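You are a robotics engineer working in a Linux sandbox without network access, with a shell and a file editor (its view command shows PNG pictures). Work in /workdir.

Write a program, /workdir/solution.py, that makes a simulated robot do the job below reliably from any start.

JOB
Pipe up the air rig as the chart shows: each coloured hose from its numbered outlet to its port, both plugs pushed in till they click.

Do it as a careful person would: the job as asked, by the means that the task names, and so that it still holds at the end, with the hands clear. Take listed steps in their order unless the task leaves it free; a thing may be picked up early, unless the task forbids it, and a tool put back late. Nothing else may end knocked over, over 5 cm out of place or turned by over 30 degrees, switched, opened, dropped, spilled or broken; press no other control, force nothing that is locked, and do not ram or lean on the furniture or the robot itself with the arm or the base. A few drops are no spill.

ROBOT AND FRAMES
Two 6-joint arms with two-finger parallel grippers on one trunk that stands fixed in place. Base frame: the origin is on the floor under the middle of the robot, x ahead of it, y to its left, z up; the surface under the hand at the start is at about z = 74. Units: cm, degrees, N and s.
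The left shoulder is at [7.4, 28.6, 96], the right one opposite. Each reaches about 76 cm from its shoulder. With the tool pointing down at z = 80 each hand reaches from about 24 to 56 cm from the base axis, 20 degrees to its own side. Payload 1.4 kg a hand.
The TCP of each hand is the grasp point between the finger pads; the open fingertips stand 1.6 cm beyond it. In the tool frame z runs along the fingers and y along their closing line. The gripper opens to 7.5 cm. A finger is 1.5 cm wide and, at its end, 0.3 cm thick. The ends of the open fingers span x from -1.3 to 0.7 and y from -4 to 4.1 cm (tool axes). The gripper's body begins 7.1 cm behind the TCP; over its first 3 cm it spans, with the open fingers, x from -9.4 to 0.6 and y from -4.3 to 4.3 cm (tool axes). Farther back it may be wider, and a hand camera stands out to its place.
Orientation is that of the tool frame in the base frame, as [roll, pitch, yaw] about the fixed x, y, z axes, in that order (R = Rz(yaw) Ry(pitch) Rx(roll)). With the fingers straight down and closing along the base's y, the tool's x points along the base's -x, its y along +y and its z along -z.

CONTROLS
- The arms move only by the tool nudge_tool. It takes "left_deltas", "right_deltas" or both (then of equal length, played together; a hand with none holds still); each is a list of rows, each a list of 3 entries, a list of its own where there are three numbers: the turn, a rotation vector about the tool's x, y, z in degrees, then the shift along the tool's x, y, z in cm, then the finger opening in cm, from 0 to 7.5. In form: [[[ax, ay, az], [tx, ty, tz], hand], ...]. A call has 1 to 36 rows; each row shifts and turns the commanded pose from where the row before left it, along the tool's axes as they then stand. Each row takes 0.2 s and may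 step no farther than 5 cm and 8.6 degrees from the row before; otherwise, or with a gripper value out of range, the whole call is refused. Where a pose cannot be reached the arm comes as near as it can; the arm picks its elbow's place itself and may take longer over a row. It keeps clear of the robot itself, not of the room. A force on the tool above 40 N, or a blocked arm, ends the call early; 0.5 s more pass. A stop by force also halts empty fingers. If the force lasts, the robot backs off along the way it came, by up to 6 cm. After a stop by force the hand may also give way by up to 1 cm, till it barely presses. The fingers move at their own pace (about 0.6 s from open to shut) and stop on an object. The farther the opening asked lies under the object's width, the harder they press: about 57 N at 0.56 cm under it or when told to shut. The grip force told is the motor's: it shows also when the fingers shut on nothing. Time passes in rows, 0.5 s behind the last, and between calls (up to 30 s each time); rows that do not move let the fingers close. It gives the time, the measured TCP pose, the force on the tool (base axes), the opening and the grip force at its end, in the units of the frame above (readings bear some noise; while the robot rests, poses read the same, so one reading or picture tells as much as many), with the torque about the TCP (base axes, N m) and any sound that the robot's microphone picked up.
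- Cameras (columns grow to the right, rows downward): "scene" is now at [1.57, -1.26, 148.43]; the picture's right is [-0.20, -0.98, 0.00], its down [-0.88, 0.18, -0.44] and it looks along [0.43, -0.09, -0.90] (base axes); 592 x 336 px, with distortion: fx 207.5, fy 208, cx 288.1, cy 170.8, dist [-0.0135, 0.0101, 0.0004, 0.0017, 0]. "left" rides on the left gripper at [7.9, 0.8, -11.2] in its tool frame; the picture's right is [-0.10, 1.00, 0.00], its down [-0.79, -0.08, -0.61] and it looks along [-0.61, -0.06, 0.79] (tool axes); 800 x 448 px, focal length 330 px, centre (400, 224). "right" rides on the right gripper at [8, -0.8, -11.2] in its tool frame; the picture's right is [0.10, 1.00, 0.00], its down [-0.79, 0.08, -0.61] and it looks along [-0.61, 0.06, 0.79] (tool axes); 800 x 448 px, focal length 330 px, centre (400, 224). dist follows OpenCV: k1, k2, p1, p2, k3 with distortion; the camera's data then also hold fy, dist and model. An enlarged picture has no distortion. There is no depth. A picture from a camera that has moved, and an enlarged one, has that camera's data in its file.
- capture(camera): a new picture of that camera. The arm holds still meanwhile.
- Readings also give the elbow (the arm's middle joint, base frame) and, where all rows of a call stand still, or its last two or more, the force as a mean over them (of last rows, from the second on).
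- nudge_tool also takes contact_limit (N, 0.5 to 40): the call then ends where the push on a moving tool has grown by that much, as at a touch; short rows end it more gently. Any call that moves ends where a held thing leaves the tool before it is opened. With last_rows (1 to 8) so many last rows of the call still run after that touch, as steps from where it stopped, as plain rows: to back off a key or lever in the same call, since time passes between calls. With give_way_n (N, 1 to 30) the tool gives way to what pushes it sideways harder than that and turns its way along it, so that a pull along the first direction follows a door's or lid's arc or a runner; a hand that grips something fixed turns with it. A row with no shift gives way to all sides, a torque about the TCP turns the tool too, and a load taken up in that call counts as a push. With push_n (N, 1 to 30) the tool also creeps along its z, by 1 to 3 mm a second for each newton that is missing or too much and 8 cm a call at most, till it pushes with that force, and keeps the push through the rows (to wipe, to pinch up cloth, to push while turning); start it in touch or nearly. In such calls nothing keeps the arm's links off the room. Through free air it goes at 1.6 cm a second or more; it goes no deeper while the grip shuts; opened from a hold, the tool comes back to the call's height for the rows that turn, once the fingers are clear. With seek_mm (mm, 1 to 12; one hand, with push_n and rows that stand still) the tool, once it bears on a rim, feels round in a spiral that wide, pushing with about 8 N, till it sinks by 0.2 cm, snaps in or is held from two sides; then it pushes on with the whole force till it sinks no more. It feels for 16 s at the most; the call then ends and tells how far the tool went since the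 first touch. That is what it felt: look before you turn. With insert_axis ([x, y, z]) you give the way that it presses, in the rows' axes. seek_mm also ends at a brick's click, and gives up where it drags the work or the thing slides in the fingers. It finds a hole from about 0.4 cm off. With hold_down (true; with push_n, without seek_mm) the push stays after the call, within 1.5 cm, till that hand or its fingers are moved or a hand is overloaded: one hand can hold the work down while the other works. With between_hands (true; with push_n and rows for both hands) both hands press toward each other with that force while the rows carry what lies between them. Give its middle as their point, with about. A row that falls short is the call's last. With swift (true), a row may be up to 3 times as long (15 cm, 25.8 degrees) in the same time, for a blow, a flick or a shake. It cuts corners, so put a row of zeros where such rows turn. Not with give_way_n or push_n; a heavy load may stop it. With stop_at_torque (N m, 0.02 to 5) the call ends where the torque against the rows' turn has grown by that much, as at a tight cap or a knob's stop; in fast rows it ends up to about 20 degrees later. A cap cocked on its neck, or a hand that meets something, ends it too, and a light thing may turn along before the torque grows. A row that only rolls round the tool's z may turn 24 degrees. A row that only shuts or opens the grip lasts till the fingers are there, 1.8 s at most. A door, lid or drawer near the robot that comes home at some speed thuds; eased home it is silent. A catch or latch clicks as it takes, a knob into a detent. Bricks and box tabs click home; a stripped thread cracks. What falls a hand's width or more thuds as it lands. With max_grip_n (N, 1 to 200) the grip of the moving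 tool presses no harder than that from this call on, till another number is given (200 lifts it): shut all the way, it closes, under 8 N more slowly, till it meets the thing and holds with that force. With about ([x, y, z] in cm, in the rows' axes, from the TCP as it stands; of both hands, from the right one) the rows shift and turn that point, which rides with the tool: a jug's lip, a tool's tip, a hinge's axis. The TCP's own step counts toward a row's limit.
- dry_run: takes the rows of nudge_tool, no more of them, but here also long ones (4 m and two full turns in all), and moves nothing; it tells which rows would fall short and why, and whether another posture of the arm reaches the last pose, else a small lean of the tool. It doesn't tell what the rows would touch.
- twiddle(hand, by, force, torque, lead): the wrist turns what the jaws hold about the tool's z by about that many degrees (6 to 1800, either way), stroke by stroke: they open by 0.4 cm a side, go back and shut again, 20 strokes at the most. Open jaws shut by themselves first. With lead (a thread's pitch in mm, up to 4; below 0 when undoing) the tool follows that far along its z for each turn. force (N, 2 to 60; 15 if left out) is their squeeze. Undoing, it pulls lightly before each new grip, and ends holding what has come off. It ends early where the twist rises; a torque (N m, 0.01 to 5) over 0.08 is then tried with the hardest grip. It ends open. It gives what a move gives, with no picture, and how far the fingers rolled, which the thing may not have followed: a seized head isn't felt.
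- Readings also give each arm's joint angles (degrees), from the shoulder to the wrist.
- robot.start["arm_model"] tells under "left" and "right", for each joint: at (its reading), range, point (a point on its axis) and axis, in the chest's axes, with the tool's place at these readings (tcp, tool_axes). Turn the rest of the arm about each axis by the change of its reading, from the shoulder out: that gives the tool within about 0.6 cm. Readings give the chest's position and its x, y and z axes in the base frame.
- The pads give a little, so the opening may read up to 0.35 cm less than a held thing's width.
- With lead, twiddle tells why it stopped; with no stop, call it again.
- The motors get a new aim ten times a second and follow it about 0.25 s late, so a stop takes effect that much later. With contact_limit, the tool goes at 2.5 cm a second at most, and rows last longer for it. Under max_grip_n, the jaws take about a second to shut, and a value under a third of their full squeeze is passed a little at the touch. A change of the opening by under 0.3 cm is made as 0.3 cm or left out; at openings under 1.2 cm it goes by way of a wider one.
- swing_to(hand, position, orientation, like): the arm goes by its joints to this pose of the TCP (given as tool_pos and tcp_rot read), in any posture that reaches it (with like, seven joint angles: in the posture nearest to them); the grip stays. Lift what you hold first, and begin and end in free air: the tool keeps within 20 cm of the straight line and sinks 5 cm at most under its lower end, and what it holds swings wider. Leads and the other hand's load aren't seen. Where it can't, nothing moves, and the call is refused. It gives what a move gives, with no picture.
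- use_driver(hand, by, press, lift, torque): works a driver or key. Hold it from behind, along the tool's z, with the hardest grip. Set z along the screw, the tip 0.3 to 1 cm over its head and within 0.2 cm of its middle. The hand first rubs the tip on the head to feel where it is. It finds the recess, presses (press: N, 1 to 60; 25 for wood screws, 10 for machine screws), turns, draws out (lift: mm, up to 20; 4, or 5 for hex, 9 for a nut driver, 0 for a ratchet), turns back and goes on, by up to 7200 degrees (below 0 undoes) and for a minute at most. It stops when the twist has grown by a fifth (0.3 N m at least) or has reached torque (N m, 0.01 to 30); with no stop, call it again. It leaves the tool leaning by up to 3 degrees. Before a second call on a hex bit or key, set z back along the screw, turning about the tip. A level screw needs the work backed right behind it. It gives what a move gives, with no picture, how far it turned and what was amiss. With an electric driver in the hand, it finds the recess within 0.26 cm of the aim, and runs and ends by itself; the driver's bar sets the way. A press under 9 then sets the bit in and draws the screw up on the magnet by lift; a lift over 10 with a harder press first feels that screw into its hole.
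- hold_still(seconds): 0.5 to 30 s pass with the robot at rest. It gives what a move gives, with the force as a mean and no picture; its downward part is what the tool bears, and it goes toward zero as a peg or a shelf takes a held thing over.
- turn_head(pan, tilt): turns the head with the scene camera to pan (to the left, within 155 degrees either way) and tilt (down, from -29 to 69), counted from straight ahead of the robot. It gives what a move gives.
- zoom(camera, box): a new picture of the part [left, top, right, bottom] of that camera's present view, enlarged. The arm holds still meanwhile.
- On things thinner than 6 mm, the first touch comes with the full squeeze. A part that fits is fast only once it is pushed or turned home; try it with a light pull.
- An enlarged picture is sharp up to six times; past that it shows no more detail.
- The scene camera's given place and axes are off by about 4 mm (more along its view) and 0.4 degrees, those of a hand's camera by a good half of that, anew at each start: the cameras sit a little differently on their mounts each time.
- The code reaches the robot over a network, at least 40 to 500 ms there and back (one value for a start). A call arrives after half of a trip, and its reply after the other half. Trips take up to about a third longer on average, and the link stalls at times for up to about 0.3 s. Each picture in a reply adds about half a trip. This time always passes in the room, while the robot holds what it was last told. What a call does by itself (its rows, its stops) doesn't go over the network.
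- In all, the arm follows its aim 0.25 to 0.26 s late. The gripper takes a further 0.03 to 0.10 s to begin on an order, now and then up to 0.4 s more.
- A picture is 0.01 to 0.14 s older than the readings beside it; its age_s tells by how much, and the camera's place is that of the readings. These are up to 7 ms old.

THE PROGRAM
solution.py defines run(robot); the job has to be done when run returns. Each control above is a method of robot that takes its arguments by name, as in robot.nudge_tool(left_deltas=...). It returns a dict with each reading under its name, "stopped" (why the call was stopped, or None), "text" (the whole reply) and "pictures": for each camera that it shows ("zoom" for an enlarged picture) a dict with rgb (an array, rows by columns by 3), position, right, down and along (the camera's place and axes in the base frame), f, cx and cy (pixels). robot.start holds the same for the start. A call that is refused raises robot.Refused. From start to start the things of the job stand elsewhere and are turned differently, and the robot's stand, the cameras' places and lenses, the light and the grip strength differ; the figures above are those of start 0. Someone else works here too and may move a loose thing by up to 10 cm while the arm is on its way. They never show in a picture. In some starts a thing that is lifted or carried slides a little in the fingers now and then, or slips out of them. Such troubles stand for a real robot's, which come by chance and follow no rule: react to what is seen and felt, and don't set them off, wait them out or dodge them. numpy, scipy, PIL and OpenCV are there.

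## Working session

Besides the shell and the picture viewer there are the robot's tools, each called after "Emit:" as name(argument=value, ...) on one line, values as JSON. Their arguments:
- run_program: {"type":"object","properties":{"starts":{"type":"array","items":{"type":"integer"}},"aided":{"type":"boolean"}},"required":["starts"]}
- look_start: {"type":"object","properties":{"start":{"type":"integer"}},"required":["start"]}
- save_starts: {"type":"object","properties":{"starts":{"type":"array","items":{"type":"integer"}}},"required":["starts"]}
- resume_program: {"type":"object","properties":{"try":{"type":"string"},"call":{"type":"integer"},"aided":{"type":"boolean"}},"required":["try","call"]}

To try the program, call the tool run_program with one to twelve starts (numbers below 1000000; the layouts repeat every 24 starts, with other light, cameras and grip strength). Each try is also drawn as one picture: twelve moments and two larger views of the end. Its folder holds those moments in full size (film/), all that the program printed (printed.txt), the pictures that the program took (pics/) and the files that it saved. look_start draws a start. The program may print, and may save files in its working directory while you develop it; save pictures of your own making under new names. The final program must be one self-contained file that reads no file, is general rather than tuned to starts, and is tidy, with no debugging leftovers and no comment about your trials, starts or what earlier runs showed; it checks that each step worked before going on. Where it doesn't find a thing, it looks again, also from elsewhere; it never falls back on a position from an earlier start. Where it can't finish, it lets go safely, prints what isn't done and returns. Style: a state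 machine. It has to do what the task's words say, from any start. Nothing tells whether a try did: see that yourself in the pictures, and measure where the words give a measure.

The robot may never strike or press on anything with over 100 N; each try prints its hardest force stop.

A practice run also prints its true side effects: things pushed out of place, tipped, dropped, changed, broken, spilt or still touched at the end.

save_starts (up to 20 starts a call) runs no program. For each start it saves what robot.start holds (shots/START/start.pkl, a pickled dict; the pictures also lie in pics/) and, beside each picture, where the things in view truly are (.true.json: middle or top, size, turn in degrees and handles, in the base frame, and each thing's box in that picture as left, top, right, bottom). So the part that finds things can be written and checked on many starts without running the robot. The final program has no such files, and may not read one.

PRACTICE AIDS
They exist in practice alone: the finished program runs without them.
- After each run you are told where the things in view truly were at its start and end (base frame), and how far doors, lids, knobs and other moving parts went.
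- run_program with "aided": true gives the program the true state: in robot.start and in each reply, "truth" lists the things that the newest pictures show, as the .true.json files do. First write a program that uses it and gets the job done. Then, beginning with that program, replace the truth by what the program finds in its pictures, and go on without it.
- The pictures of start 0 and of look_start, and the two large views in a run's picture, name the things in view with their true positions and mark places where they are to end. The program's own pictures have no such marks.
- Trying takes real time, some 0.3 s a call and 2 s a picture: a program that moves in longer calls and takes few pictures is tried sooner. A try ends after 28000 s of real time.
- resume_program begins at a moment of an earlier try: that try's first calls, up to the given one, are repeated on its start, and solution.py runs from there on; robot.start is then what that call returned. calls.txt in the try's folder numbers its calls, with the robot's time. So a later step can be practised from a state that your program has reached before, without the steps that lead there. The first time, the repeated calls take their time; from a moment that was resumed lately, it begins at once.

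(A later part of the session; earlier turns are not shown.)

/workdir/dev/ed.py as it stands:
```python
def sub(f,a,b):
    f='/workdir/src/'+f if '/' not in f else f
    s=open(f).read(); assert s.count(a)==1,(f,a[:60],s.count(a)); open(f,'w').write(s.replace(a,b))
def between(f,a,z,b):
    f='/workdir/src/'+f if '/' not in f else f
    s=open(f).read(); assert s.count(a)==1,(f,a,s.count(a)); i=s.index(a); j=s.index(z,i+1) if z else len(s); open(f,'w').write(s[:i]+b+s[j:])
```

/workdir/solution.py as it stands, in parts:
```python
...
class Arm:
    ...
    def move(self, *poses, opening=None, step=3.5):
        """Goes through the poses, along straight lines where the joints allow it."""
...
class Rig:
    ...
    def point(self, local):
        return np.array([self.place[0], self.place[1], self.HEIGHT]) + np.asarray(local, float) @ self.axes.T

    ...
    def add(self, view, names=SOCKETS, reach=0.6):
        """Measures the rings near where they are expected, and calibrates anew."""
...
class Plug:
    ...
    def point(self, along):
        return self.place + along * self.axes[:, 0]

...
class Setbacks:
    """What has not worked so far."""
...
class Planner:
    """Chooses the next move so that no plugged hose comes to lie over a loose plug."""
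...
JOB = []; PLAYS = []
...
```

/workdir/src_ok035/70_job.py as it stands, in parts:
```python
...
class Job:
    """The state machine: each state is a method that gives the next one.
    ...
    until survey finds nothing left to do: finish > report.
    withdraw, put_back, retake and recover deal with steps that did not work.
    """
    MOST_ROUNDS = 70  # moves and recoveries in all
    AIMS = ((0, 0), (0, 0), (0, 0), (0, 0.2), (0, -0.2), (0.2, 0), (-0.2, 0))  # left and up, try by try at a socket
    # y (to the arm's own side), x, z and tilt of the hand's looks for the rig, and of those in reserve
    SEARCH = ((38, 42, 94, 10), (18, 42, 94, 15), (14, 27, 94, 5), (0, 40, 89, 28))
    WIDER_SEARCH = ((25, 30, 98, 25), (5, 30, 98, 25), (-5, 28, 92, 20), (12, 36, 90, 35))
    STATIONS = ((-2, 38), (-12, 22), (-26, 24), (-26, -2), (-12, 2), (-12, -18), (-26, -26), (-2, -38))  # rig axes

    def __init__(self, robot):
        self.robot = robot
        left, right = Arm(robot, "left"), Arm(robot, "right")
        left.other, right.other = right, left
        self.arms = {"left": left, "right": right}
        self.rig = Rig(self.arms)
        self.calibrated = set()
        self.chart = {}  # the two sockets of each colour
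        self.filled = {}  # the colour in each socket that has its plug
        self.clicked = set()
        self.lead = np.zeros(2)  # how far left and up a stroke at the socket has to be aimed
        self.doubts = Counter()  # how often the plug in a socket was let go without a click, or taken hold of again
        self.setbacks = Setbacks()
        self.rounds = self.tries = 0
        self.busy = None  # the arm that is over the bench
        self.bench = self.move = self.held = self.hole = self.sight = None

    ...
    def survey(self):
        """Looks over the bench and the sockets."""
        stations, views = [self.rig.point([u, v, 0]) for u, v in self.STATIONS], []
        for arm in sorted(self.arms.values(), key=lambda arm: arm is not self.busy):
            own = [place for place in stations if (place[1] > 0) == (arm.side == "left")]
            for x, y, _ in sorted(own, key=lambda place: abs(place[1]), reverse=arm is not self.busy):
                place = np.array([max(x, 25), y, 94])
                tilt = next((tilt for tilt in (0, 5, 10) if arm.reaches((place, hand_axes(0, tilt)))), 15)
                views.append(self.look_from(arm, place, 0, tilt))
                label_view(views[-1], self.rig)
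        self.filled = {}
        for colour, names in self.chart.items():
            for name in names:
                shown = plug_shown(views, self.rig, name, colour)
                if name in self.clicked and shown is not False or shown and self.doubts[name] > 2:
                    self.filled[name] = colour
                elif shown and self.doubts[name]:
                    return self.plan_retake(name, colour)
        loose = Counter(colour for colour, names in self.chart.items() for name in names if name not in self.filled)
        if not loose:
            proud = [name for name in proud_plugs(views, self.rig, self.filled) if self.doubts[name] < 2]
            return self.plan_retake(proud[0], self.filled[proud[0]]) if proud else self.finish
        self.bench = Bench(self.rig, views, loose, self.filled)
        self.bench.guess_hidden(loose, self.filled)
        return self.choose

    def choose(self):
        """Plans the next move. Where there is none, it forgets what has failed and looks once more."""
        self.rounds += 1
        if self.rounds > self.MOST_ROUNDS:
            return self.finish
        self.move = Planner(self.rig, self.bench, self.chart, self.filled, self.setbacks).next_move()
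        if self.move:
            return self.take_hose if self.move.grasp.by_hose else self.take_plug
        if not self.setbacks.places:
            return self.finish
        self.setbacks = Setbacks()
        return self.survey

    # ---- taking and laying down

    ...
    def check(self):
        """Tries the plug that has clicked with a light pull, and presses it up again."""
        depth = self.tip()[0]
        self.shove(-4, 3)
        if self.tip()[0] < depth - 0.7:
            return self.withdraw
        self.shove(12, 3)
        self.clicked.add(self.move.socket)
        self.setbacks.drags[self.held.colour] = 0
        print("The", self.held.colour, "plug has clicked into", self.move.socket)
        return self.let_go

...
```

Emit:
run_program(starts=[7102,94,118,142,102,104,108,113,116,117,8119,12191])

```text
start 7102: the program ran to its end; ended at 1242 s after 738 calls; force stops 1, the hardest at 40 N; side effects: none; picture: runs/037_start7102/film.png
truly, at the start (base frame, cm): blue air hose middle [33.6, -1.5, 74.5]; blue hose plug middle [44.2, 3.4, 74.6], turned -81.0 degrees; blue hose plug middle [45.3, -3.7, 74.6], turned -81.0 degrees; red air hose middle [31.1, -18.1, 74.3]; red hose plug middle [42.1, -13.7, 74.6], turned -86.0 degrees; red hose plug middle [42.7, -20.8, 74.6], turned -86.0 degrees; yellow air hose middle [31.3, 26.5, 74.3]; yellow hose plug middle [43.8, 32.0, 74.6], turned -82.0 degrees; yellow hose plug middle [44.8, 24.9, 74.6], turned -82.0 degrees; black air hose middle [28.0, 9.0, 74.3]; black hose plug middle [39.9, 8.2, 74.6], turned -111.0 degrees; black hose plug middle [37.3, 1.5, 74.6], turned -111.0 degrees; green air hose middle [55.9, -36.4, 74.3]; green hose plug middle [67.5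, -28.5, 74.6], turned -76.0 degrees; green hose plug middle [69.2, -35.5, 74.6], turned -76.0 degrees
truly, at the end (base frame, cm): blue air hose middle [37.2, 5.8, 76.0]; blue hose plug middle [47.4, 3.2, 77.6], turned -90.0 degrees; blue hose plug middle [47.4, 8.8, 77.6], turned -90.0 degrees; red air hose middle [37.9, 6.8, 76.6]; red hose plug middle [47.4, -0.6, 77.6], turned -90.0 degrees; red hose plug middle [47.4, 13.8, 77.6], turned -90.0 degrees; yellow air hose middle [37.2, -14.7, 76.3]; yellow hose plug middle [47.4, -24.8, 77.6], turned -90.0 degrees; yellow hose plug middle [47.4, -4.4, 77.6], turned -90.0 degrees; black air hose middle [37.3, -13.3, 75.9]; black hose plug middle [47.4, -18.2, 77.6], turned -91.0 degrees; black hose plug middle [47.4, -8.2, 77.6], turned -90.0 degrees; green air hose middle [37.5, -19.6, 77.0]; green hose plug middle [47.4, -12.0, 77.6], turned -90.0 degrees; green hose plug middle [47.4, -29.8, 77.6], turned -91.0 degrees
calls 738 t 1241.8 cpu 49.9 llllRl++++++++Rh++ 10

start 94: the program ran to its end; ended at 1172 s after 712 calls; force stops 1, the hardest at 40 N; side effects: none; picture: runs/037_start94/film.png
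truly, at the start (base frame, cm): blue air hose middle [33.6, -1.5, 74.5]; blue hose plug middle [44.2, 3.4, 74.6], turned -81.0 degrees; blue hose plug middle [45.3, -3.7, 74.6], turned -81.0 degrees; red air hose middle [31.1, -18.1, 74.3]; red hose plug middle [42.1, -13.7, 74.6], turned -86.0 degrees; red hose plug middle [42.7, -20.8, 74.6], turned -86.0 degrees; yellow air hose middle [31.3, 26.5, 74.3]; yellow hose plug middle [43.8, 32.0, 74.6], turned -82.0 degrees; yellow hose plug middle [44.8, 24.9, 74.6], turned -82.0 degrees; black air hose middle [28.0, 9.0, 74.3]; black hose plug middle [39.9, 8.2, 74.6], turned -111.0 degrees; black hose plug middle [37.3, 1.5, 74.6], turned -111.0 degrees; green air hose middle [55.9, -36.4, 74.3]; green hose plug middle [67.5, -28.5, 74.6], turned -76.0 degrees; green hose plug middle [69.2, -35.5, 74.6], turned -76.0 degrees
truly, at the end (base frame, cm): blue air hose middle [37.2, 5.7, 76.0]; blue hose plug middle [47.4, 3.2, 77.6], turned -90.0 degrees; blue hose plug middle [47.4, 8.8, 77.6], turned -90.0 degrees; red air hose middle [37.9, 6.7, 76.6]; red hose plug middle [47.4, -0.6, 77.6], turned -90.0 degrees; red hose plug middle [47.4, 13.8, 77.6], turned -90.0 degrees; yellow air hose middle [37.2, -14.6, 76.5]; yellow hose plug middle [47.4, -24.8, 77.6], turned -91.0 degrees; yellow hose plug middle [47.4, -4.4, 77.6], turned -90.0 degrees; black air hose middle [37.3, -13.3, 75.9]; black hose plug middle [47.4, -18.2, 77.6], turned -90.0 degrees; black hose plug middle [47.4, -8.2, 77.6], turned -90.0 degrees; green air hose middle [37.4, -19.3, 76.9]; green hose plug middle [47.4, -12.0, 77.6], turned -90.0 degrees
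calls 712 t 1171.8 cpu 46.1 llllRl++++++++h++ 10

start 118: the program ran to its end; ended at 1434 s after 764 calls; force stops 0; side effects: none; picture: runs/037_start118/film.png
truly, at the start (base frame, cm): blue air hose middle [33.6, -1.5, 74.5]; blue hose plug middle [44.2, 3.4, 74.6], turned -81.0 degrees; blue hose plug middle [45.3, -3.7, 74.6], turned -81.0 degrees; red air hose middle [31.1, -18.1, 74.3]; red hose plug middle [42.1, -13.7, 74.6], turned -86.0 degrees; red hose plug middle [42.7, -20.8, 74.6], turned -86.0 degrees; yellow air hose middle [31.3, 26.5, 74.3]; yellow hose plug middle [43.8, 32.0, 74.6], turned -82.0 degrees; yellow hose plug middle [44.8, 24.9, 74.6], turned -82.0 degrees; black air hose middle [28.0, 9.0, 74.3]; black hose plug middle [39.9, 8.2, 74.6], turned -111.0 degrees; black hose plug middle [37.3, 1.5, 74.6], turned -111.0 degrees; green air hose middle [55.9, -36.4, 74.3]; green hose plug middle [67.5, -28.5, 74.6], turned -76.0 degrees; green hose plug middle [69.2, -35.5, 74.6], turned -76.0 degrees
truly, at the end (base frame, cm): blue air hose middle [36.6, 7.8, 76.1]; blue hose plug middle [47.4, 8.8, 77.6], turned -90.0 degrees; blue hose plug middle [47.4, 3.2, 77.6], turned -90.0 degrees; red air hose middle [37.8, 6.5, 76.3]; red hose plug middle [47.4, -0.6, 77.6], turned -90.0 degrees; red hose plug middle [47.4, 13.8, 77.6], turned -90.0 degrees; yellow air hose middle [37.2, -14.8, 76.2]; yellow hose plug middle [47.4, -24.8, 77.6], turned -91.0 degrees; yellow hose plug middle [47.4, -4.4, 77.6], turned -90.0 degrees; black air hose middle [37.4, -13.3, 75.8]; black hose plug middle [47.4, -18.2, 77.6], turned -90.0 degrees; black hose plug middle [47.4, -8.2, 77.6], turned -90.0 degrees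; green air hose middle [37.4, -19.1, 77.0]; green hose plug middle [47.4, -12.0, 77.6], turned -90.0 degrees; green hose plug middle [47.4, -29.7, 77.6], turned -92.0 degrees
calls 764 t 1433.5 cpu 56.3 lllllRR++l++++++h++ 10

start 142: the program ran to its end; ended at 1460 s after 716 calls; force stops 0; side effects: none; picture: runs/037_start142/film.png
truly, at the start (base frame, cm): blue air hose middle [33.6, -1.5, 74.5]; blue hose plug middle [44.2, 3.4, 74.6], turned -81.0 degrees; blue hose plug middle [45.3, -3.7, 74.6], turned -81.0 degrees; red air hose middle [31.1, -18.1, 74.3]; red hose plug middle [42.1, -13.7, 74.6], turned -86.0 degrees; red hose plug middle [42.7, -20.8, 74.6], turned -86.0 degrees; yellow air hose middle [31.3, 26.5, 74.3]; yellow hose plug middle [43.8, 32.0, 74.6], turned -82.0 degrees; yellow hose plug middle [44.8, 24.9, 74.6], turned -82.0 degrees; black air hose middle [28.0, 9.0, 74.3]; black hose plug middle [39.9, 8.2, 74.6], turned -111.0 degrees; black hose plug middle [37.3, 1.5, 74.6], turned -111.0 degrees; green air hose middle [55.9, -36.4, 74.3]; green hose plug middle [67.5, -28.5, 74.6], turned -76.0 degrees; green hose plug middle [69.2, -35.5, 74.6], turned -76.0 degrees
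truly, at the end (base frame, cm): blue air hose middle [37.2, 5.9, 76.0]; blue hose plug middle [47.4, 3.2, 77.6], turned -90.0 degrees; blue hose plug middle [47.4, 8.8, 77.6], turned -90.0 degrees; red air hose middle [38.0, 6.8, 76.5]; red hose plug middle [47.4, -0.6, 77.6], turned -90.0 degrees; red hose plug middle [47.4, 13.8, 77.6], turned -90.0 degrees; yellow air hose middle [37.2, -14.7, 76.4]; yellow hose plug middle [47.4, -24.8, 77.6], turned -91.0 degrees; yellow hose plug middle [47.4, -4.4, 77.6], turned -90.0 degrees; black air hose middle [37.3, -13.3, 75.9]; black hose plug middle [47.4, -18.2, 77.6], turned -90.0 degrees; black hose plug middle [47.4, -8.2, 77.6], turned -90.0 degrees; green air hose middle [37.4, -19.3, 77.0]; green hose plug middle [47.4, -12.0, 77.6], turned -90.0 degrees; green hose plug middle [47.4, -29.8, 77.6], turned -91.0 degrees
calls 716 t 1459.5 cpu 46.0 llllll++++++++h++ 10

start 102: the program ran to its end; ended at 1615 s after 757 calls; force stops 0; side effects: none; picture: runs/037_start102/film.png
truly, at the start (base frame, cm): blue air hose middle [34.6, 15.5, 74.3]; blue hose plug middle [46.3, 18.5, 74.6], turned -93.0 degrees; blue hose plug middle [45.6, 11.2, 74.6], turned -91.0 degrees; red air hose middle [35.7, -11.5, 74.3]; red hose plug middle [42.9, -2.0, 74.6], turned -55.0 degrees; red hose plug middle [47.1, -7.9, 74.6], turned -55.0 degrees; yellow air hose middle [48.2, 46.2, 74.3]; yellow hose plug middle [61.0, 41.3, 74.6], turned -126.0 degrees; yellow hose plug middle [56.7, 35.5, 74.6], turned -126.0 degrees; black air hose middle [33.1, 17.5, 74.4]; black hose plug middle [43.6, 21.8, 74.6], turned -84.0 degrees; black hose plug middle [45.1, 16.9, 74.6], turned -79.0 degrees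; green air hose middle [44.8, -24.3, 74.3]; green hose plug middle [58.3, -25.9, 74.6], turned -112.0 degrees; green hose plug middle [55.7, -32.6, 74.6], turned -112.0 degrees
truly, at the end (base frame, cm): blue air hose middle [41.2, 20.9, 75.8]; blue hose plug middle [52.4, 23.8, 77.6], turned -90.0 degrees; blue hose plug middle [52.4, 18.2, 77.6], turned -90.0 degrees; red air hose middle [42.9, 22.3, 76.3]; red hose plug middle [52.4, 14.4, 77.6], turned -90.0 degrees; red hose plug middle [52.4, 28.8, 77.6], turned -90.0 degrees; yellow air hose middle [43.9, -1.6, 77.0]; yellow hose plug middle [52.4, 10.6, 77.6], turned -89.0 degrees; yellow hose plug middle [52.4, -9.8, 77.7], turned 173.0 degrees; black air hose middle [44.7, -2.0, 75.6]; black hose plug middle [52.4, 6.8, 77.6], turned -90.0 degrees; black hose plug middle [52.4, -3.2, 77.6], turned -91.0 degrees; green air hose middle [41.4, -5.8, 76.4]; green hose plug middle [52.4, -14.8, 77.6], turned -91.0 degrees; green hose plug middle [52.4, 3.0, 77.6], turned -90.0 degrees
calls 757 t 1614.4 cpu 47.8 ll++++l+lPl.+hl+l+++ 10

start 104: the program ran to its end; ended at 1423 s after 819 calls; force stops 1, the hardest at 40 N; side effects: none; picture: runs/037_start104/film.png
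truly, at the start (base frame, cm): blue air hose middle [38.9, 3.7, 74.3]; blue hose plug middle [50.6, 6.4, 74.6], turned -94.0 degrees; blue hose plug middle [50.0, -0.8, 74.6], turned -94.0 degrees; red air hose middle [25.9, -4.3, 74.3]; red hose plug middle [35.9, 3.3, 74.7], turned -67.0 degrees; red hose plug middle [37.6, -5.2, 74.6], turned -75.0 degrees; yellow air hose middle [54.4, 32.3, 74.3]; yellow hose plug middle [64.5, 41.4, 74.6], turned -64.0 degrees; yellow hose plug middle [67.7, 34.9, 74.6], turned -64.0 degrees; black air hose middle [39.7, 13.8, 74.3]; black hose plug middle [47.1, 23.1, 74.6], turned -56.0 degrees; black hose plug middle [51.2, 17.2, 74.6], turned -56.0 degrees; green air hose middle [33.4, -27.8, 74.3]; green hose plug middle [47.0, -26.6, 74.6], turned -100.0 degrees; green hose plug middle [45.8, -33.7, 74.6], turned -100.0 degrees
truly, at the end (base frame, cm): blue air hose middle [41.9, 14.1, 76.7]; blue hose plug middle [52.3, 13.2, 77.6], turned -90.0 degrees; blue hose plug middle [52.3, 18.8, 77.6], turned -89.0 degrees; red air hose middle [41.4, 16.3, 76.1]; red hose plug middle [52.4, 23.8, 77.6], turned -90.0 degrees; red hose plug middle [52.4, 9.4, 77.6], turned -90.0 degrees; yellow air hose middle [41.9, -2.5, 76.8]; yellow hose plug middle [52.4, -14.8, 77.6], turned -90.0 degrees; yellow hose plug middle [52.4, 5.6, 77.6], turned -90.0 degrees; black air hose middle [41.2, -3.8, 76.0]; black hose plug middle [52.4, 1.8, 77.6], turned -90.0 degrees; black hose plug middle [52.4, -8.2, 77.6], turned -91.0 degrees; green air hose middle [41.4, -10.9, 76.6]; green hose plug middle [52.4, -2.0, 77.6], turned -90.0 degrees
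calls 819 t 1423.2 cpu 55.3 lRl++h+Plhl+.+l+l+l+++ 10

start 108: the program ran to its end; ended at 1245 s after 649 calls; force stops 0; side effects: none; picture: runs/037_start108/film.png
truly, at the start (base frame, cm): blue air hose middle [32.0, 13.1, 74.5]; blue hose plug middle [44.8, 15.5, 74.6], turned -99.0 degrees; blue hose plug middle [39.4, 1.8, 75.1], turned -131.0 degrees; red air hose middle [38.8, 6.4, 74.3]; red hose plug middle [50.3, 9.2, 74.6], turned -99.0 degrees; red hose plug middle [49.9, 1.1, 74.6], turned -96.0 degrees; yellow air hose middle [52.9, 49.5, 74.3]; yellow hose plug middle [66.5, 50.9, 74.6], turned -99.0 degrees; yellow hose plug middle [65.3, 43.8, 74.6], turned -99.0 degrees; black air hose middle [39.5, 23.0, 74.3]; black hose plug middle [50.9, 26.4, 74.6], turned -91.0 degrees; black hose plug middle [50.9, 19.2, 74.6], turned -91.0 degrees; green air hose middle [46.8, -16.6, 74.3]; green hose plug middle [60.3, -14.3, 74.6], turned -96.0 degrees; green hose plug middle [59.6, -21.5, 74.6], turned -96.0 degrees
truly, at the end (base frame, cm): blue air hose middle [41.9, 27.0, 75.9]; blue hose plug middle [52.4, 23.2, 77.6], turned -90.0 degrees; blue hose plug middle [52.4, 28.8, 77.6], turned -90.0 degrees; red air hose middle [42.9, 26.6, 76.2]; red hose plug middle [52.4, 19.4, 77.6], turned -90.0 degrees; red hose plug middle [52.4, 33.8, 77.6], turned -90.0 degrees; yellow air hose middle [42.1, 5.3, 76.2]; yellow hose plug middle [52.4, -4.8, 77.6], turned -90.0 degrees; yellow hose plug middle [52.4, 15.6, 77.6], turned -90.0 degrees; black air hose middle [42.3, 6.7, 75.8]; black hose plug middle [52.4, 1.8, 77.6], turned -90.0 degrees; black hose plug middle [52.4, 11.8, 77.6], turned -90.0 degrees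; green air hose middle [41.5, -1.0, 76.1]; green hose plug middle [52.4, -9.8, 77.6], turned -90.0 degrees; green hose plug middle [52.4, 8.0, 77.6], turned -90.0 degrees
calls 649 t 1244.8 cpu 38.3 ll++++++h++lh++ 10

start 113: the program ran to its end; ended at 1371 s after 725 calls; force stops 0; side effects: none; picture: runs/037_start113/film.png
truly, at the start (base frame, cm): blue air hose middle [38.8, 1.0, 74.3]; blue hose plug middle [50.7, 2.3, 74.6], turned -101.0 degrees; blue hose plug middle [49.1, -4.7, 74.6], turned -99.0 degrees; red air hose middle [35.5, -4.5, 74.5]; red hose plug middle [46.9, -0.9, 74.6], turned -88.0 degrees; red hose plug middle [46.9, -8.1, 74.6], turned -90.0 degrees; yellow air hose middle [39.2, 44.9, 74.3]; yellow hose plug middle [52.7, 46.9, 74.6], turned -97.0 degrees; yellow hose plug middle [51.9, 39.8, 74.6], turned -97.0 degrees; black air hose middle [35.3, 12.4, 74.3]; black hose plug middle [46.6, 16.4, 74.6], turned -88.0 degrees; black hose plug middle [46.9, 9.2, 74.6], turned -88.0 degrees; green air hose middle [56.1, -20.4, 74.3]; green hose plug middle [69.2, -15.2, 74.6], turned -105.0 degrees; green hose plug middle [67.4, -22.1, 74.6], turned -105.0 degrees
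truly, at the end (base frame, cm): blue air hose middle [41.8, 20.8, 76.0]; blue hose plug middle [52.4, 18.2, 77.6], turned -90.0 degrees; blue hose plug middle [52.4, 23.8, 77.6], turned -90.0 degrees; red air hose middle [43.1, 21.9, 76.1]; red hose plug middle [52.4, 14.4, 77.6], turned -90.0 degrees; red hose plug middle [52.4, 28.8, 77.6], turned -90.0 degrees; yellow air hose middle [42.6, -0.2, 76.3]; yellow hose plug middle [52.4, -9.8, 77.6], turned -90.0 degrees; yellow hose plug middle [52.4, 10.6, 77.6], turned -90.0 degrees; black air hose middle [42.3, 1.7, 75.8]; black hose plug middle [52.4, -3.2, 77.6], turned -90.0 degrees; black hose plug middle [52.4, 6.8, 77.6], turned -90.0 degrees; green air hose middle [42.0, -6.5, 76.3]; green hose plug middle [52.4, -14.8, 77.6], turned -90.0 degrees; green hose plug middle [52.4, 3.0, 77.6], turned -90.0 degrees
calls 725 t 1370.5 cpu 46.3 lllll+++++++l+h.++ 10

start 116: the program ran to its end; ended at 1324 s after 745 calls; force stops 0; side effects: none; picture: runs/037_start116/film.png
truly, at the start (base frame, cm): blue air hose middle [29.6, 14.4, 74.3]; blue hose plug middle [41.4, 15.9, 74.6], turned -100.0 degrees; blue hose plug middle [40.2, 8.8, 74.6], turned -100.0 degrees; red air hose middle [33.0, -4.1, 74.3]; red hose plug middle [44.9, -2.8, 74.6], turned -102.0 degrees; red hose plug middle [43.4, -9.9, 74.6], turned -102.0 degrees; yellow air hose middle [30.9, 34.1, 74.4]; yellow hose plug middle [40.0, 44.0, 74.6], turned -57.0 degrees; yellow hose plug middle [44.0, 38.1, 74.6], turned -58.0 degrees; black air hose middle [27.9, 28.0, 74.4]; black hose plug middle [40.5, 30.8, 74.7], turned -92.0 degrees; black hose plug middle [37.3, 20.0, 74.6], turned -111.0 degrees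; green air hose middle [31.9, -26.0, 74.3]; green hose plug middle [43.8, -19.3, 74.6], turned -76.0 degrees; green hose plug middle [45.6, -26.3, 74.6], turned -76.0 degrees
truly, at the end (base frame, cm): blue air hose middle [36.8, 26.8, 76.0]; blue hose plug middle [47.4, 23.2, 77.6], turned -90.0 degrees; blue hose plug middle [47.4, 28.8, 77.6], turned -90.0 degrees; red air hose middle [38.1, 26.5, 76.2]; red hose plug middle [47.4, 19.4, 77.6], turned -90.0 degrees; red hose plug middle [47.4, 33.8, 77.6], turned -89.0 degrees; yellow air hose middle [35.3, 4.6, 75.8]; yellow hose plug middle [47.4, 15.6, 77.6], turned -90.0 degrees; yellow hose plug middle [47.4, -4.8, 77.6], turned -90.0 degrees; black air hose middle [39.2, 1.7, 76.5]; black hose plug middle [47.4, 1.8, 77.6], turned -90.0 degrees; black hose plug middle [47.4, 11.8, 77.6], turned -89.0 degrees; green air hose middle [36.3, -2.0, 76.4]; green hose plug middle [47.4, -9.8, 77.6], turned -90.0 degrees; green hose plug middle [47.4, 8.0, 77.6], turned -90.0 degrees
calls 745 t 1324.1 cpu 53.7 lllll++.++.++l+l.++.+ 10

start 117: the program ran to its end; ended at 1280 s after 667 calls; force stops 0; side effects: none; picture: runs/037_start117/film.png
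truly, at the start (base frame, cm): blue air hose middle [32.1, -5.2, 74.5]; blue hose plug middle [44.8, -2.1, 74.6], turned -89.0 degrees; blue hose plug middle [41.9, -10.6, 74.6], turned -95.0 degrees; red air hose middle [25.8, -4.3, 74.3]; red hose plug middle [36.8, 0.5, 74.6], turned -84.0 degrees; red hose plug middle [37.5, -6.5, 74.6], turned -85.0 degrees; yellow air hose middle [37.6, 27.7, 74.3]; yellow hose plug middle [47.8, 36.1, 74.6], turned -61.0 degrees; yellow hose plug middle [51.4, 29.8, 74.6], turned -61.0 degrees; black air hose middle [29.8, 17.4, 74.3]; black hose plug middle [40.4, 22.7, 74.6], turned -81.0 degrees; black hose plug middle [41.6, 15.6, 74.6], turned -81.0 degrees; green air hose middle [29.2, -23.4, 74.3]; green hose plug middle [42.4, -26.9, 74.6], turned -120.0 degrees; green hose plug middle [38.8, -33.1, 74.6], turned -120.0 degrees; air chart middle [70.0, 7.8, 87.3], turned -87.0 degrees
truly, at the end (base frame, cm): blue air hose middle [36.9, 17.0, 76.0]; blue hose plug middle [47.4, 13.2, 77.6], turned -90.0 degrees; blue hose plug middle [47.4, 18.8, 77.6], turned -90.0 degrees; red air hose middle [37.9, 16.6, 76.2]; red hose plug middle [47.4, 9.4, 77.6], turned -90.0 degrees; red hose plug middle [47.4, 23.8, 77.6], turned -90.0 degrees; yellow air hose middle [37.9, -5.8, 76.8]; yellow hose plug middle [47.4, 5.6, 77.6], turned -90.0 degrees; yellow hose plug middle [47.4, -14.8, 77.6], turned -73.0 degrees; black air hose middle [37.3, -3.3, 76.0]; black hose plug middle [47.4, -8.2, 77.6], turned -90.0 degrees; black hose plug middle [47.4, 1.8, 77.6], turned -90.0 degrees; green air hose middle [36.2, -10.9, 76.6]; green hose plug middle [47.4, -19.8, 77.6], turned -90.0 degrees; green hose plug middle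 [47.4, -2.0, 77.6], turned -90.0 degrees
calls 667 t 1280.4 cpu 44.1 lll.++l+++..++l+++ 10

start 8119: the program ran to its end; ended at 1217 s after 654 calls; force stops 0; side effects: none; picture: runs/037_start8119/film.png
truly, at the start (base frame, cm): blue air hose middle [32.7, 7.9, 74.3]; blue hose plug middle [42.9, 14.7, 74.6], turned -72.0 degrees; blue hose plug middle [44.2, 7.4, 74.6], turned -73.0 degrees; red air hose middle [34.1, -1.1, 74.3]; red hose plug middle [44.7, 1.3, 74.6], turned -99.0 degrees; red hose plug middle [46.2, -4.4, 74.6], turned -93.0 degrees; yellow air hose middle [38.0, 46.1, 74.3]; yellow hose plug middle [50.9, 50.6, 74.6], turned -86.0 degrees; yellow hose plug middle [51.3, 43.4, 74.6], turned -86.0 degrees; black air hose middle [35.9, 19.6, 74.3]; black hose plug middle [45.3, 27.0, 74.6], turned -69.0 degrees; black hose plug middle [47.9, 20.2, 74.6], turned -69.0 degrees; green air hose middle [53.8, -13.2, 74.4]; green hose plug middle [67.2, -10.6, 74.6], turned -128.0 degrees; green hose plug middle [62.8, -16.3, 74.6], turned -128.0 degrees; air chart middle [75.8, 23.5, 87.3], turned -96.0 degrees
truly, at the end (base frame, cm): blue air hose middle [41.9, 27.0, 76.0]; blue hose plug middle [52.4, 23.2, 77.6], turned -90.0 degrees; blue hose plug middle [52.4, 28.8, 77.6], turned -90.0 degrees; red air hose middle [42.9, 26.6, 76.2]; red hose plug middle [52.4, 19.4, 77.6], turned -90.0 degrees; red hose plug middle [52.4, 33.8, 77.6], turned -90.0 degrees; yellow air hose middle [42.2, 5.3, 76.1]; yellow hose plug middle [52.4, -4.8, 77.6], turned -90.0 degrees; yellow hose plug middle [52.4, 15.6, 77.6], turned -90.0 degrees; black air hose middle [42.3, 6.7, 75.8]; black hose plug middle [52.4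, 1.8, 77.6], turned -90.0 degrees; black hose plug middle [52.4, 11.8, 77.6], turned -90.0 degrees; green air hose middle [42.6, -1.5, 76.2]; green hose plug middle [52.4, -9.8, 77.6], turned -90.0 degrees; green hose plug middle [52.4, 8.0, 77.6], turned -90.0 degrees
calls 654 t 1217.4 cpu 41.4 llll++++++++h++ 10

start 12191: the program ran to its end; ended at 1458 s after 841 calls; force stops 0; side effects: none; picture: runs/037_start12191/film.png
truly, at the start (base frame, cm): blue air hose middle [34.2, 0.8, 74.3]; blue hose plug middle [45.6, 4.2, 74.6], turned -90.0 degrees; blue hose plug middle [45.5, -3.0, 74.6], turned -90.0 degrees; red air hose middle [31.6, -17.0, 74.3]; red hose plug middle [40.3, -8.9, 74.6], turned -65.0 degrees; red hose plug middle [43.4, -15.4, 74.6], turned -65.0 degrees; yellow air hose middle [44.3, 27.9, 74.3]; yellow hose plug middle [53.6, 37.2, 74.6], turned -54.0 degrees; yellow hose plug middle [57.8, 31.3, 74.6], turned -54.0 degrees; black air hose middle [29.9, 10.0, 74.3]; black hose plug middle [40.4, 15.8, 74.6], turned -78.0 degrees; black hose plug middle [41.8, 8.8, 74.6], turned -78.0 degrees; green air hose middle [57.0, -37.0, 74.3]; green hose plug middle [65.8, -26.6, 74.6], turned -55.0 degrees; green hose plug middle [69.9, -32.5, 74.6], turned -55.0 degrees
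truly, at the end (base frame, cm): blue air hose middle [36.9, 16.9, 75.9]; blue hose plug middle [47.4, 13.2, 77.6], turned -90.0 degrees; blue hose plug middle [47.4, 18.8, 77.6], turned -90.0 degrees; red air hose middle [37.9, 16.6, 76.2]; red hose plug middle [47.4, 9.4, 77.6], turned -90.0 degrees; red hose plug middle [47.4, 23.8, 77.6], turned -90.0 degrees; yellow air hose middle [37.2, -4.8, 76.2]; yellow hose plug middle [47.4, -14.8, 77.6], turned -91.0 degrees; yellow hose plug middle [47.4, 5.6, 77.6], turned -90.0 degrees; black air hose middle [37.3, -3.3, 75.9]; black hose plug middle [47.4, -8.2, 77.6], turned -90.0 degrees; black hose plug middle [47.4, 1.8, 77.6], turned -90.0 degrees; green air hose middle [36.6, -10.9, 76.3]; green hose plug middle [47.4, -2.0, 77.6], turned 90.0 degrees; green hose plug middle [47.4, -19.8, 77.6], turned 90.0 degrees
calls 841 t 1457.5 cpu 54.2 lhllll+++.++++l+RRhPl++ 10
```

```bash
cd /workdir; for s in 7102 94 118 104 102 12191; do echo == $s; grep -B3 -A1 "Trouble\|caught\|  > put_back" runs/037_start$s/dbg.txt | grep -v "^    \|^--" | cut -c1-170; done; grep -A9 "blue.*-> 1$\|blue.*-> LID DOWN" runs/037_start104/dbg.txt | cut -c1-170
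```

```text
== 7102
#4 call 186 t 300 n=8 cpu 0.1 left black [35.38  6.15] h-38 t30  -> (array([40., 17.]), -30)
  settled 0.33 [-0.14  0.09  0.28]
  TEXT 197 take_plug nudge_tool [] stopped in row 2 (left hand): the force on the tool passed its limit at 40 N (the readings are from after the 
Trouble: the fingers shut on 0.4 cm
  > recover 197
The yellow plug has clicked into SWING OVER
#14 call 586 t 982 n=0 cpu 0.3 right green [ 60.05 -38.28] h28 t15 HOSE -> (array([ 29.5 , -42.61]), 51)
  settled 1.00 [ 0.76 -0.14  0.63]
Trouble: the fingers shut on 0.0 cm
  > recover 598
== 94
#4 call 181 t 286 n=8 cpu 0.1 left black [35.84  5.56] h-40 t30  -> (array([40., 17.]), -30)
  settled 0.34 [-0.07  0.12  0.31]
  TEXT 190 take_plug nudge_tool [] stopped in row 1 (left hand): the force on the tool passed its limit at 40 N (the readings are from after the 
Trouble: the plug has left the fingers
  > recover 192
== 118
  settled 0.26 [0.12 0.06 0.22]
#5 call 212 t 388 n=9 cpu 0.2 right blue [32.4  12.83] h135 t30  -> (array([31., 10.]), 135)
  settled 1.80 [0.4  0.79 1.56]
Trouble: the fingers shut on 0.0 cm
  > recover 221
#6 call 242 t 445 n=9 cpu 0.2 right blue [33.29 13.75] h142 t30  -> (array([32., 11.]), 150)
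  settled 0.89 [0.26 0.48 0.7 ]
Trouble: the fingers shut on 2.4 cm
  > recover 251
== 104
#1 call 86 t 137 n=10 cpu 0.1 left black [49.   17.93] h-11 t39  -> (array([38., 37.]), 0)
  settled 0.41 [-0.26  0.17  0.27]
  TEXT 98 take_plug nudge_tool [] stopped in row 1 (left hand): the force on the tool passed its limit at 40 N (the readings are from after the 
Trouble: the fingers shut on 2.4 cm
  > recover 98
The red plug has clicked into 2
#7 call 312 t 531 n=7 cpu 0.1 left red [38.8  15.59] h25 t30  -> LID UP
  settled 0.28 [ 0.06 -0.03  0.27]
The red hose is caught on something.
  held [-0.58  0.    1.41] pitch -0.4 score 0.00 hole [0. 0.] tip [-2.48 -0.96 -0.62]
  > put_back 326
#8 call 347 t 592 n=7 cpu 0.1 left red [36.75 16.46] h58 t15 HOSE -> (array([29.,  4.]), 58)
== 102
#9 call 396 t 836 n=5 cpu 0.0 left red [38.33 -8.91] h-70 t30  -> LID UP
  settled 0.50 [-0.16  0.05  0.47]
  held [0.02 0.03 0.6 ] pitch 5.2 score 0.44 hole [0. 0.] tip [-2.87 -0.13  0.5 ]
  > put_back 409
#10 call 430 t 911 n=5 cpu 0.0 left red [38.18 -7.96] h-74 t30  -> LID UP
== 12191
The yellow plug has clicked into SWING OVER
#15 call 636 t 1101 n=1 cpu 0.1 right green [ 67.66 -32.79] h35 t35  -> (array([ 39., -33.]), 30)
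Trouble: the plug is not where it was
  > recover 640
#16 call 661 t 1143 n=1 cpu 0.1 right green [ 67.69 -32.62] h35 t35  -> (array([ 39., -33.]), 30)
Trouble: the plug is not where it was
  > recover 665
#18 call 720 t 1242 n=2 cpu 0.1 right green [ 44.12 -35.01] h33 t30  -> SWING HOME
  settled 0.07 [-0.    0.06  0.03]
  held [-0.15  0.06  1.  ] pitch 8.1 score 0.25 hole [0. 0.] tip [-2.35 -0.11  0.4 ]
  > put_back 733
#19 call 754 t 1303 n=2 cpu 0.1 right green [ 43.62 -33.05] h17 t30  -> SWING HOME
#3 call 151 t 245 n=10 cpu 0.0 left blue [48.92  6.21] h-3 t35  -> 1
  settled 0.35 [-0.12  0.08  0.32]
  held [-0.47 -0.01  1.52] pitch 0.3 score 0.50 hole [0.09 0.01] tip [-1.92 -0.08 -0.33]
    poke 0 [0.24 0.01 0.28] lead [-0.04  0.36]
    F 12 [ 1.27 -0.05  0.32] [-14.3   3.5   1.2]      -> [1.02 0.06 0.11]
    F 21 [2.12 0.04 0.49] [-29.3   3.3  -0.1]  SNAP    -> [1.62 0.16 0.13]
    -> [ 1.49 -0.18  0.1 ]
    F 12 [ 1.84 -0.03  0.27] [-21.5   4.5   0.3]      -> [1.59 0.05 0.12]
The blue plug has clicked into 1
#4 call 193 t 320 n=9 cpu 0.0 left blue [48.24 -0.84] h-5 t35  -> LID DOWN
  settled 0.38 [ 0.   -0.07  0.38]
  held [0.   0.01 1.14] pitch -0.5 score 0.52 hole [ 0.06 -0.04] tip [-2.33 -0.09 -0.23]
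    poke 0 [0.19 0.04 0.23] lead [0.   0.31]
    F 12 [ 0.96 -0.04  0.37] [-13.8   1.8   3.6]      -> [0.72 0.03 0.17]
    F 21 [ 1.33 -0.03  0.29] [-0.8 -0.4  0.1] STOP SNAP    -> [ 1.23 -0.    0.23]
    -> [ 1.2  -0.09  0.21]
    F 12 [ 1.55 -0.01  0.37] [-21.6   2.8   3. ]      -> [1.25 0.07 0.18]
The blue plug has clicked into LID DOWN
#5 call 237 t 398 n=8 cpu 0.3 left yellow [55.95 37.84] h23 t15 HOSE -> (array([36.42, 44.15]), 11)
```

```bash
cd /workdir; python - <<'E'
import glob,cv2,numpy as np,re
ims=[]
for s,side,k in ((104,'left',-3),(104,'right',-4),(94,'right',-4),(102,'right',-4)):
    fs=sorted(glob.glob(f'runs/037_start{s}/pics/*_{side}.png'),key=lambda f:int(re.findall(r'(\d+)_'+side,f)[0]))
    im=cv2.imread(fs[k]); cv2.putText(im,fs[k][9:],(5,20),0,.6,(0,0,255),2); ims.append(im)
cv2.imwrite('v/b.png',np.vstack([np.hstack(ims[:2]),np.hstack(ims[2:])]))
E
```

```text
(no output)
```

View /workdir/v/b.png

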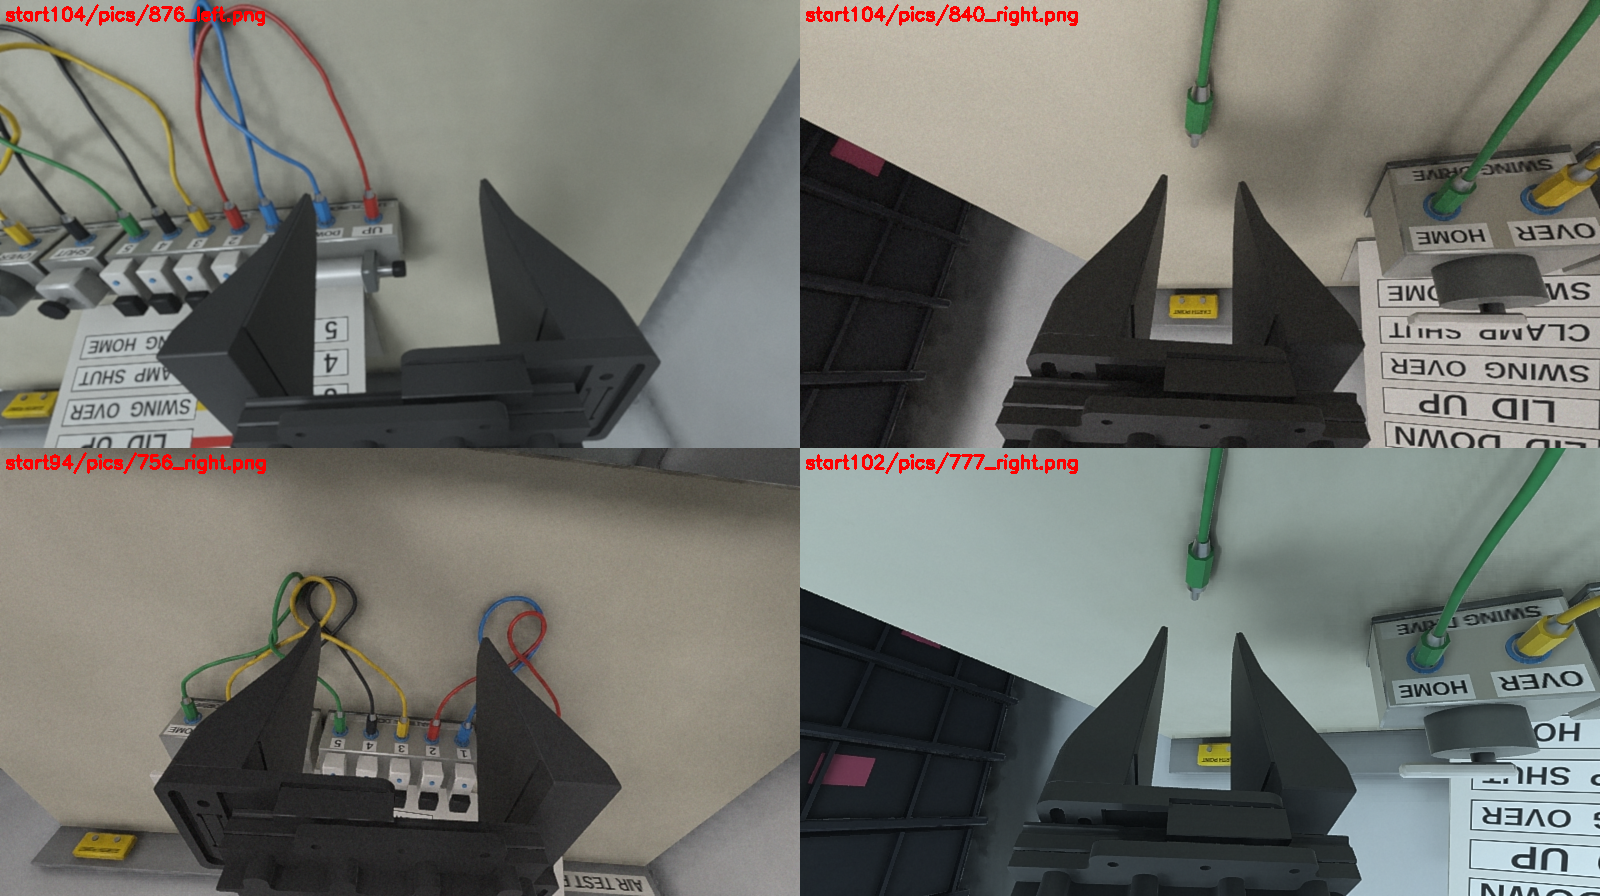

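```bash
cd /workdir/dev; cp -r ../src ../src_ok037; cat > /tmp/e3.py <<'E'
from ed import *
sub('70_job.py', '''(-26, -26), (-2, -38))  # rig axes
''', '''(-26, -26), (-2, -38))  # rig axes
    SIDESTEPS = ((0, 0), (-3, 9), (-3, -9))  # from the stations, survey by survey while no move is found
''')
sub('70_job.py', '''        self.rounds = self.tries = 0
''', '''        self.rounds = self.tries = self.blanks = 0
''')
sub('70_job.py', '''        stations, views = [self.rig.point([u, v, 0]) for u, v in self.STATIONS], []
''', '''        stations = [self.rig.point([u, v, 0]) for u, v in np.add(self.STATIONS, self.SIDESTEPS[self.blanks])]
        views = []
''')
sub('70_job.py', '''it forgets what has failed and looks once more."""''', '''it forgets what has failed and looks again from elsewhere."""''')
sub('70_job.py', '''        if self.move:
            return self.take_hose if self.move.grasp.by_hose else self.take_plug
        if not self.setbacks.places:
            return self.finish
        self.setbacks = Setbacks()
''', '''        if self.move:
            self.blanks = 0
            return self.take_hose if self.move.grasp.by_hose else self.take_plug
        if self.blanks + 1 == len(self.SIDESTEPS):
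            return self.finish
        self.blanks += 1
        self.setbacks = Setbacks()
''')
sub('70_job.py', '''"plug has clicked into"''', '''"plug is home in"''')
E
PYTHONPATH=. python /tmp/e3.py; cd ..; diff -r src_ok037 src; sh dev/b.sh; cat >> solution.py <<'E'
_nm = Planner.next_move
Planner.next_move = lambda s: None if JOB[0].rounds in (1, 2, 9, 10, 13) else _nm(s)
Job.MOST_ROUNDS = 45
E
```

```text
diff -r src_ok037/70_job.py src/70_job.py
20a21
>     SIDESTEPS = ((0, 0), (-3, 9), (-3, -9))  # from the stations, survey by survey while no move is found
35c36
<         self.rounds = self.tries = 0
---
>         self.rounds = self.tries = self.blanks = 0
108c109,110
<         stations, views = [self.rig.point([u, v, 0]) for u, v in self.STATIONS], []
---
>         stations = [self.rig.point([u, v, 0]) for u, v in np.add(self.STATIONS, self.SIDESTEPS[self.blanks])]
>         views = []
133c135
<         """Plans the next move. Where there is none, it forgets what has failed and looks once more."""
---
>         """Plans the next move. Where there is none, it forgets what has failed and looks again from elsewhere."""
138a141
>             self.blanks = 0
140c143
<         if not self.setbacks.places:
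---
>         if self.blanks + 1 == len(self.SIDESTEPS):
141a145
>         self.blanks += 1
362c366
<         print("The", self.held.colour, "plug has clicked into", self.move.socket)
---
>         print("The", self.held.colour, "plug is home in", self.move.socket)
```

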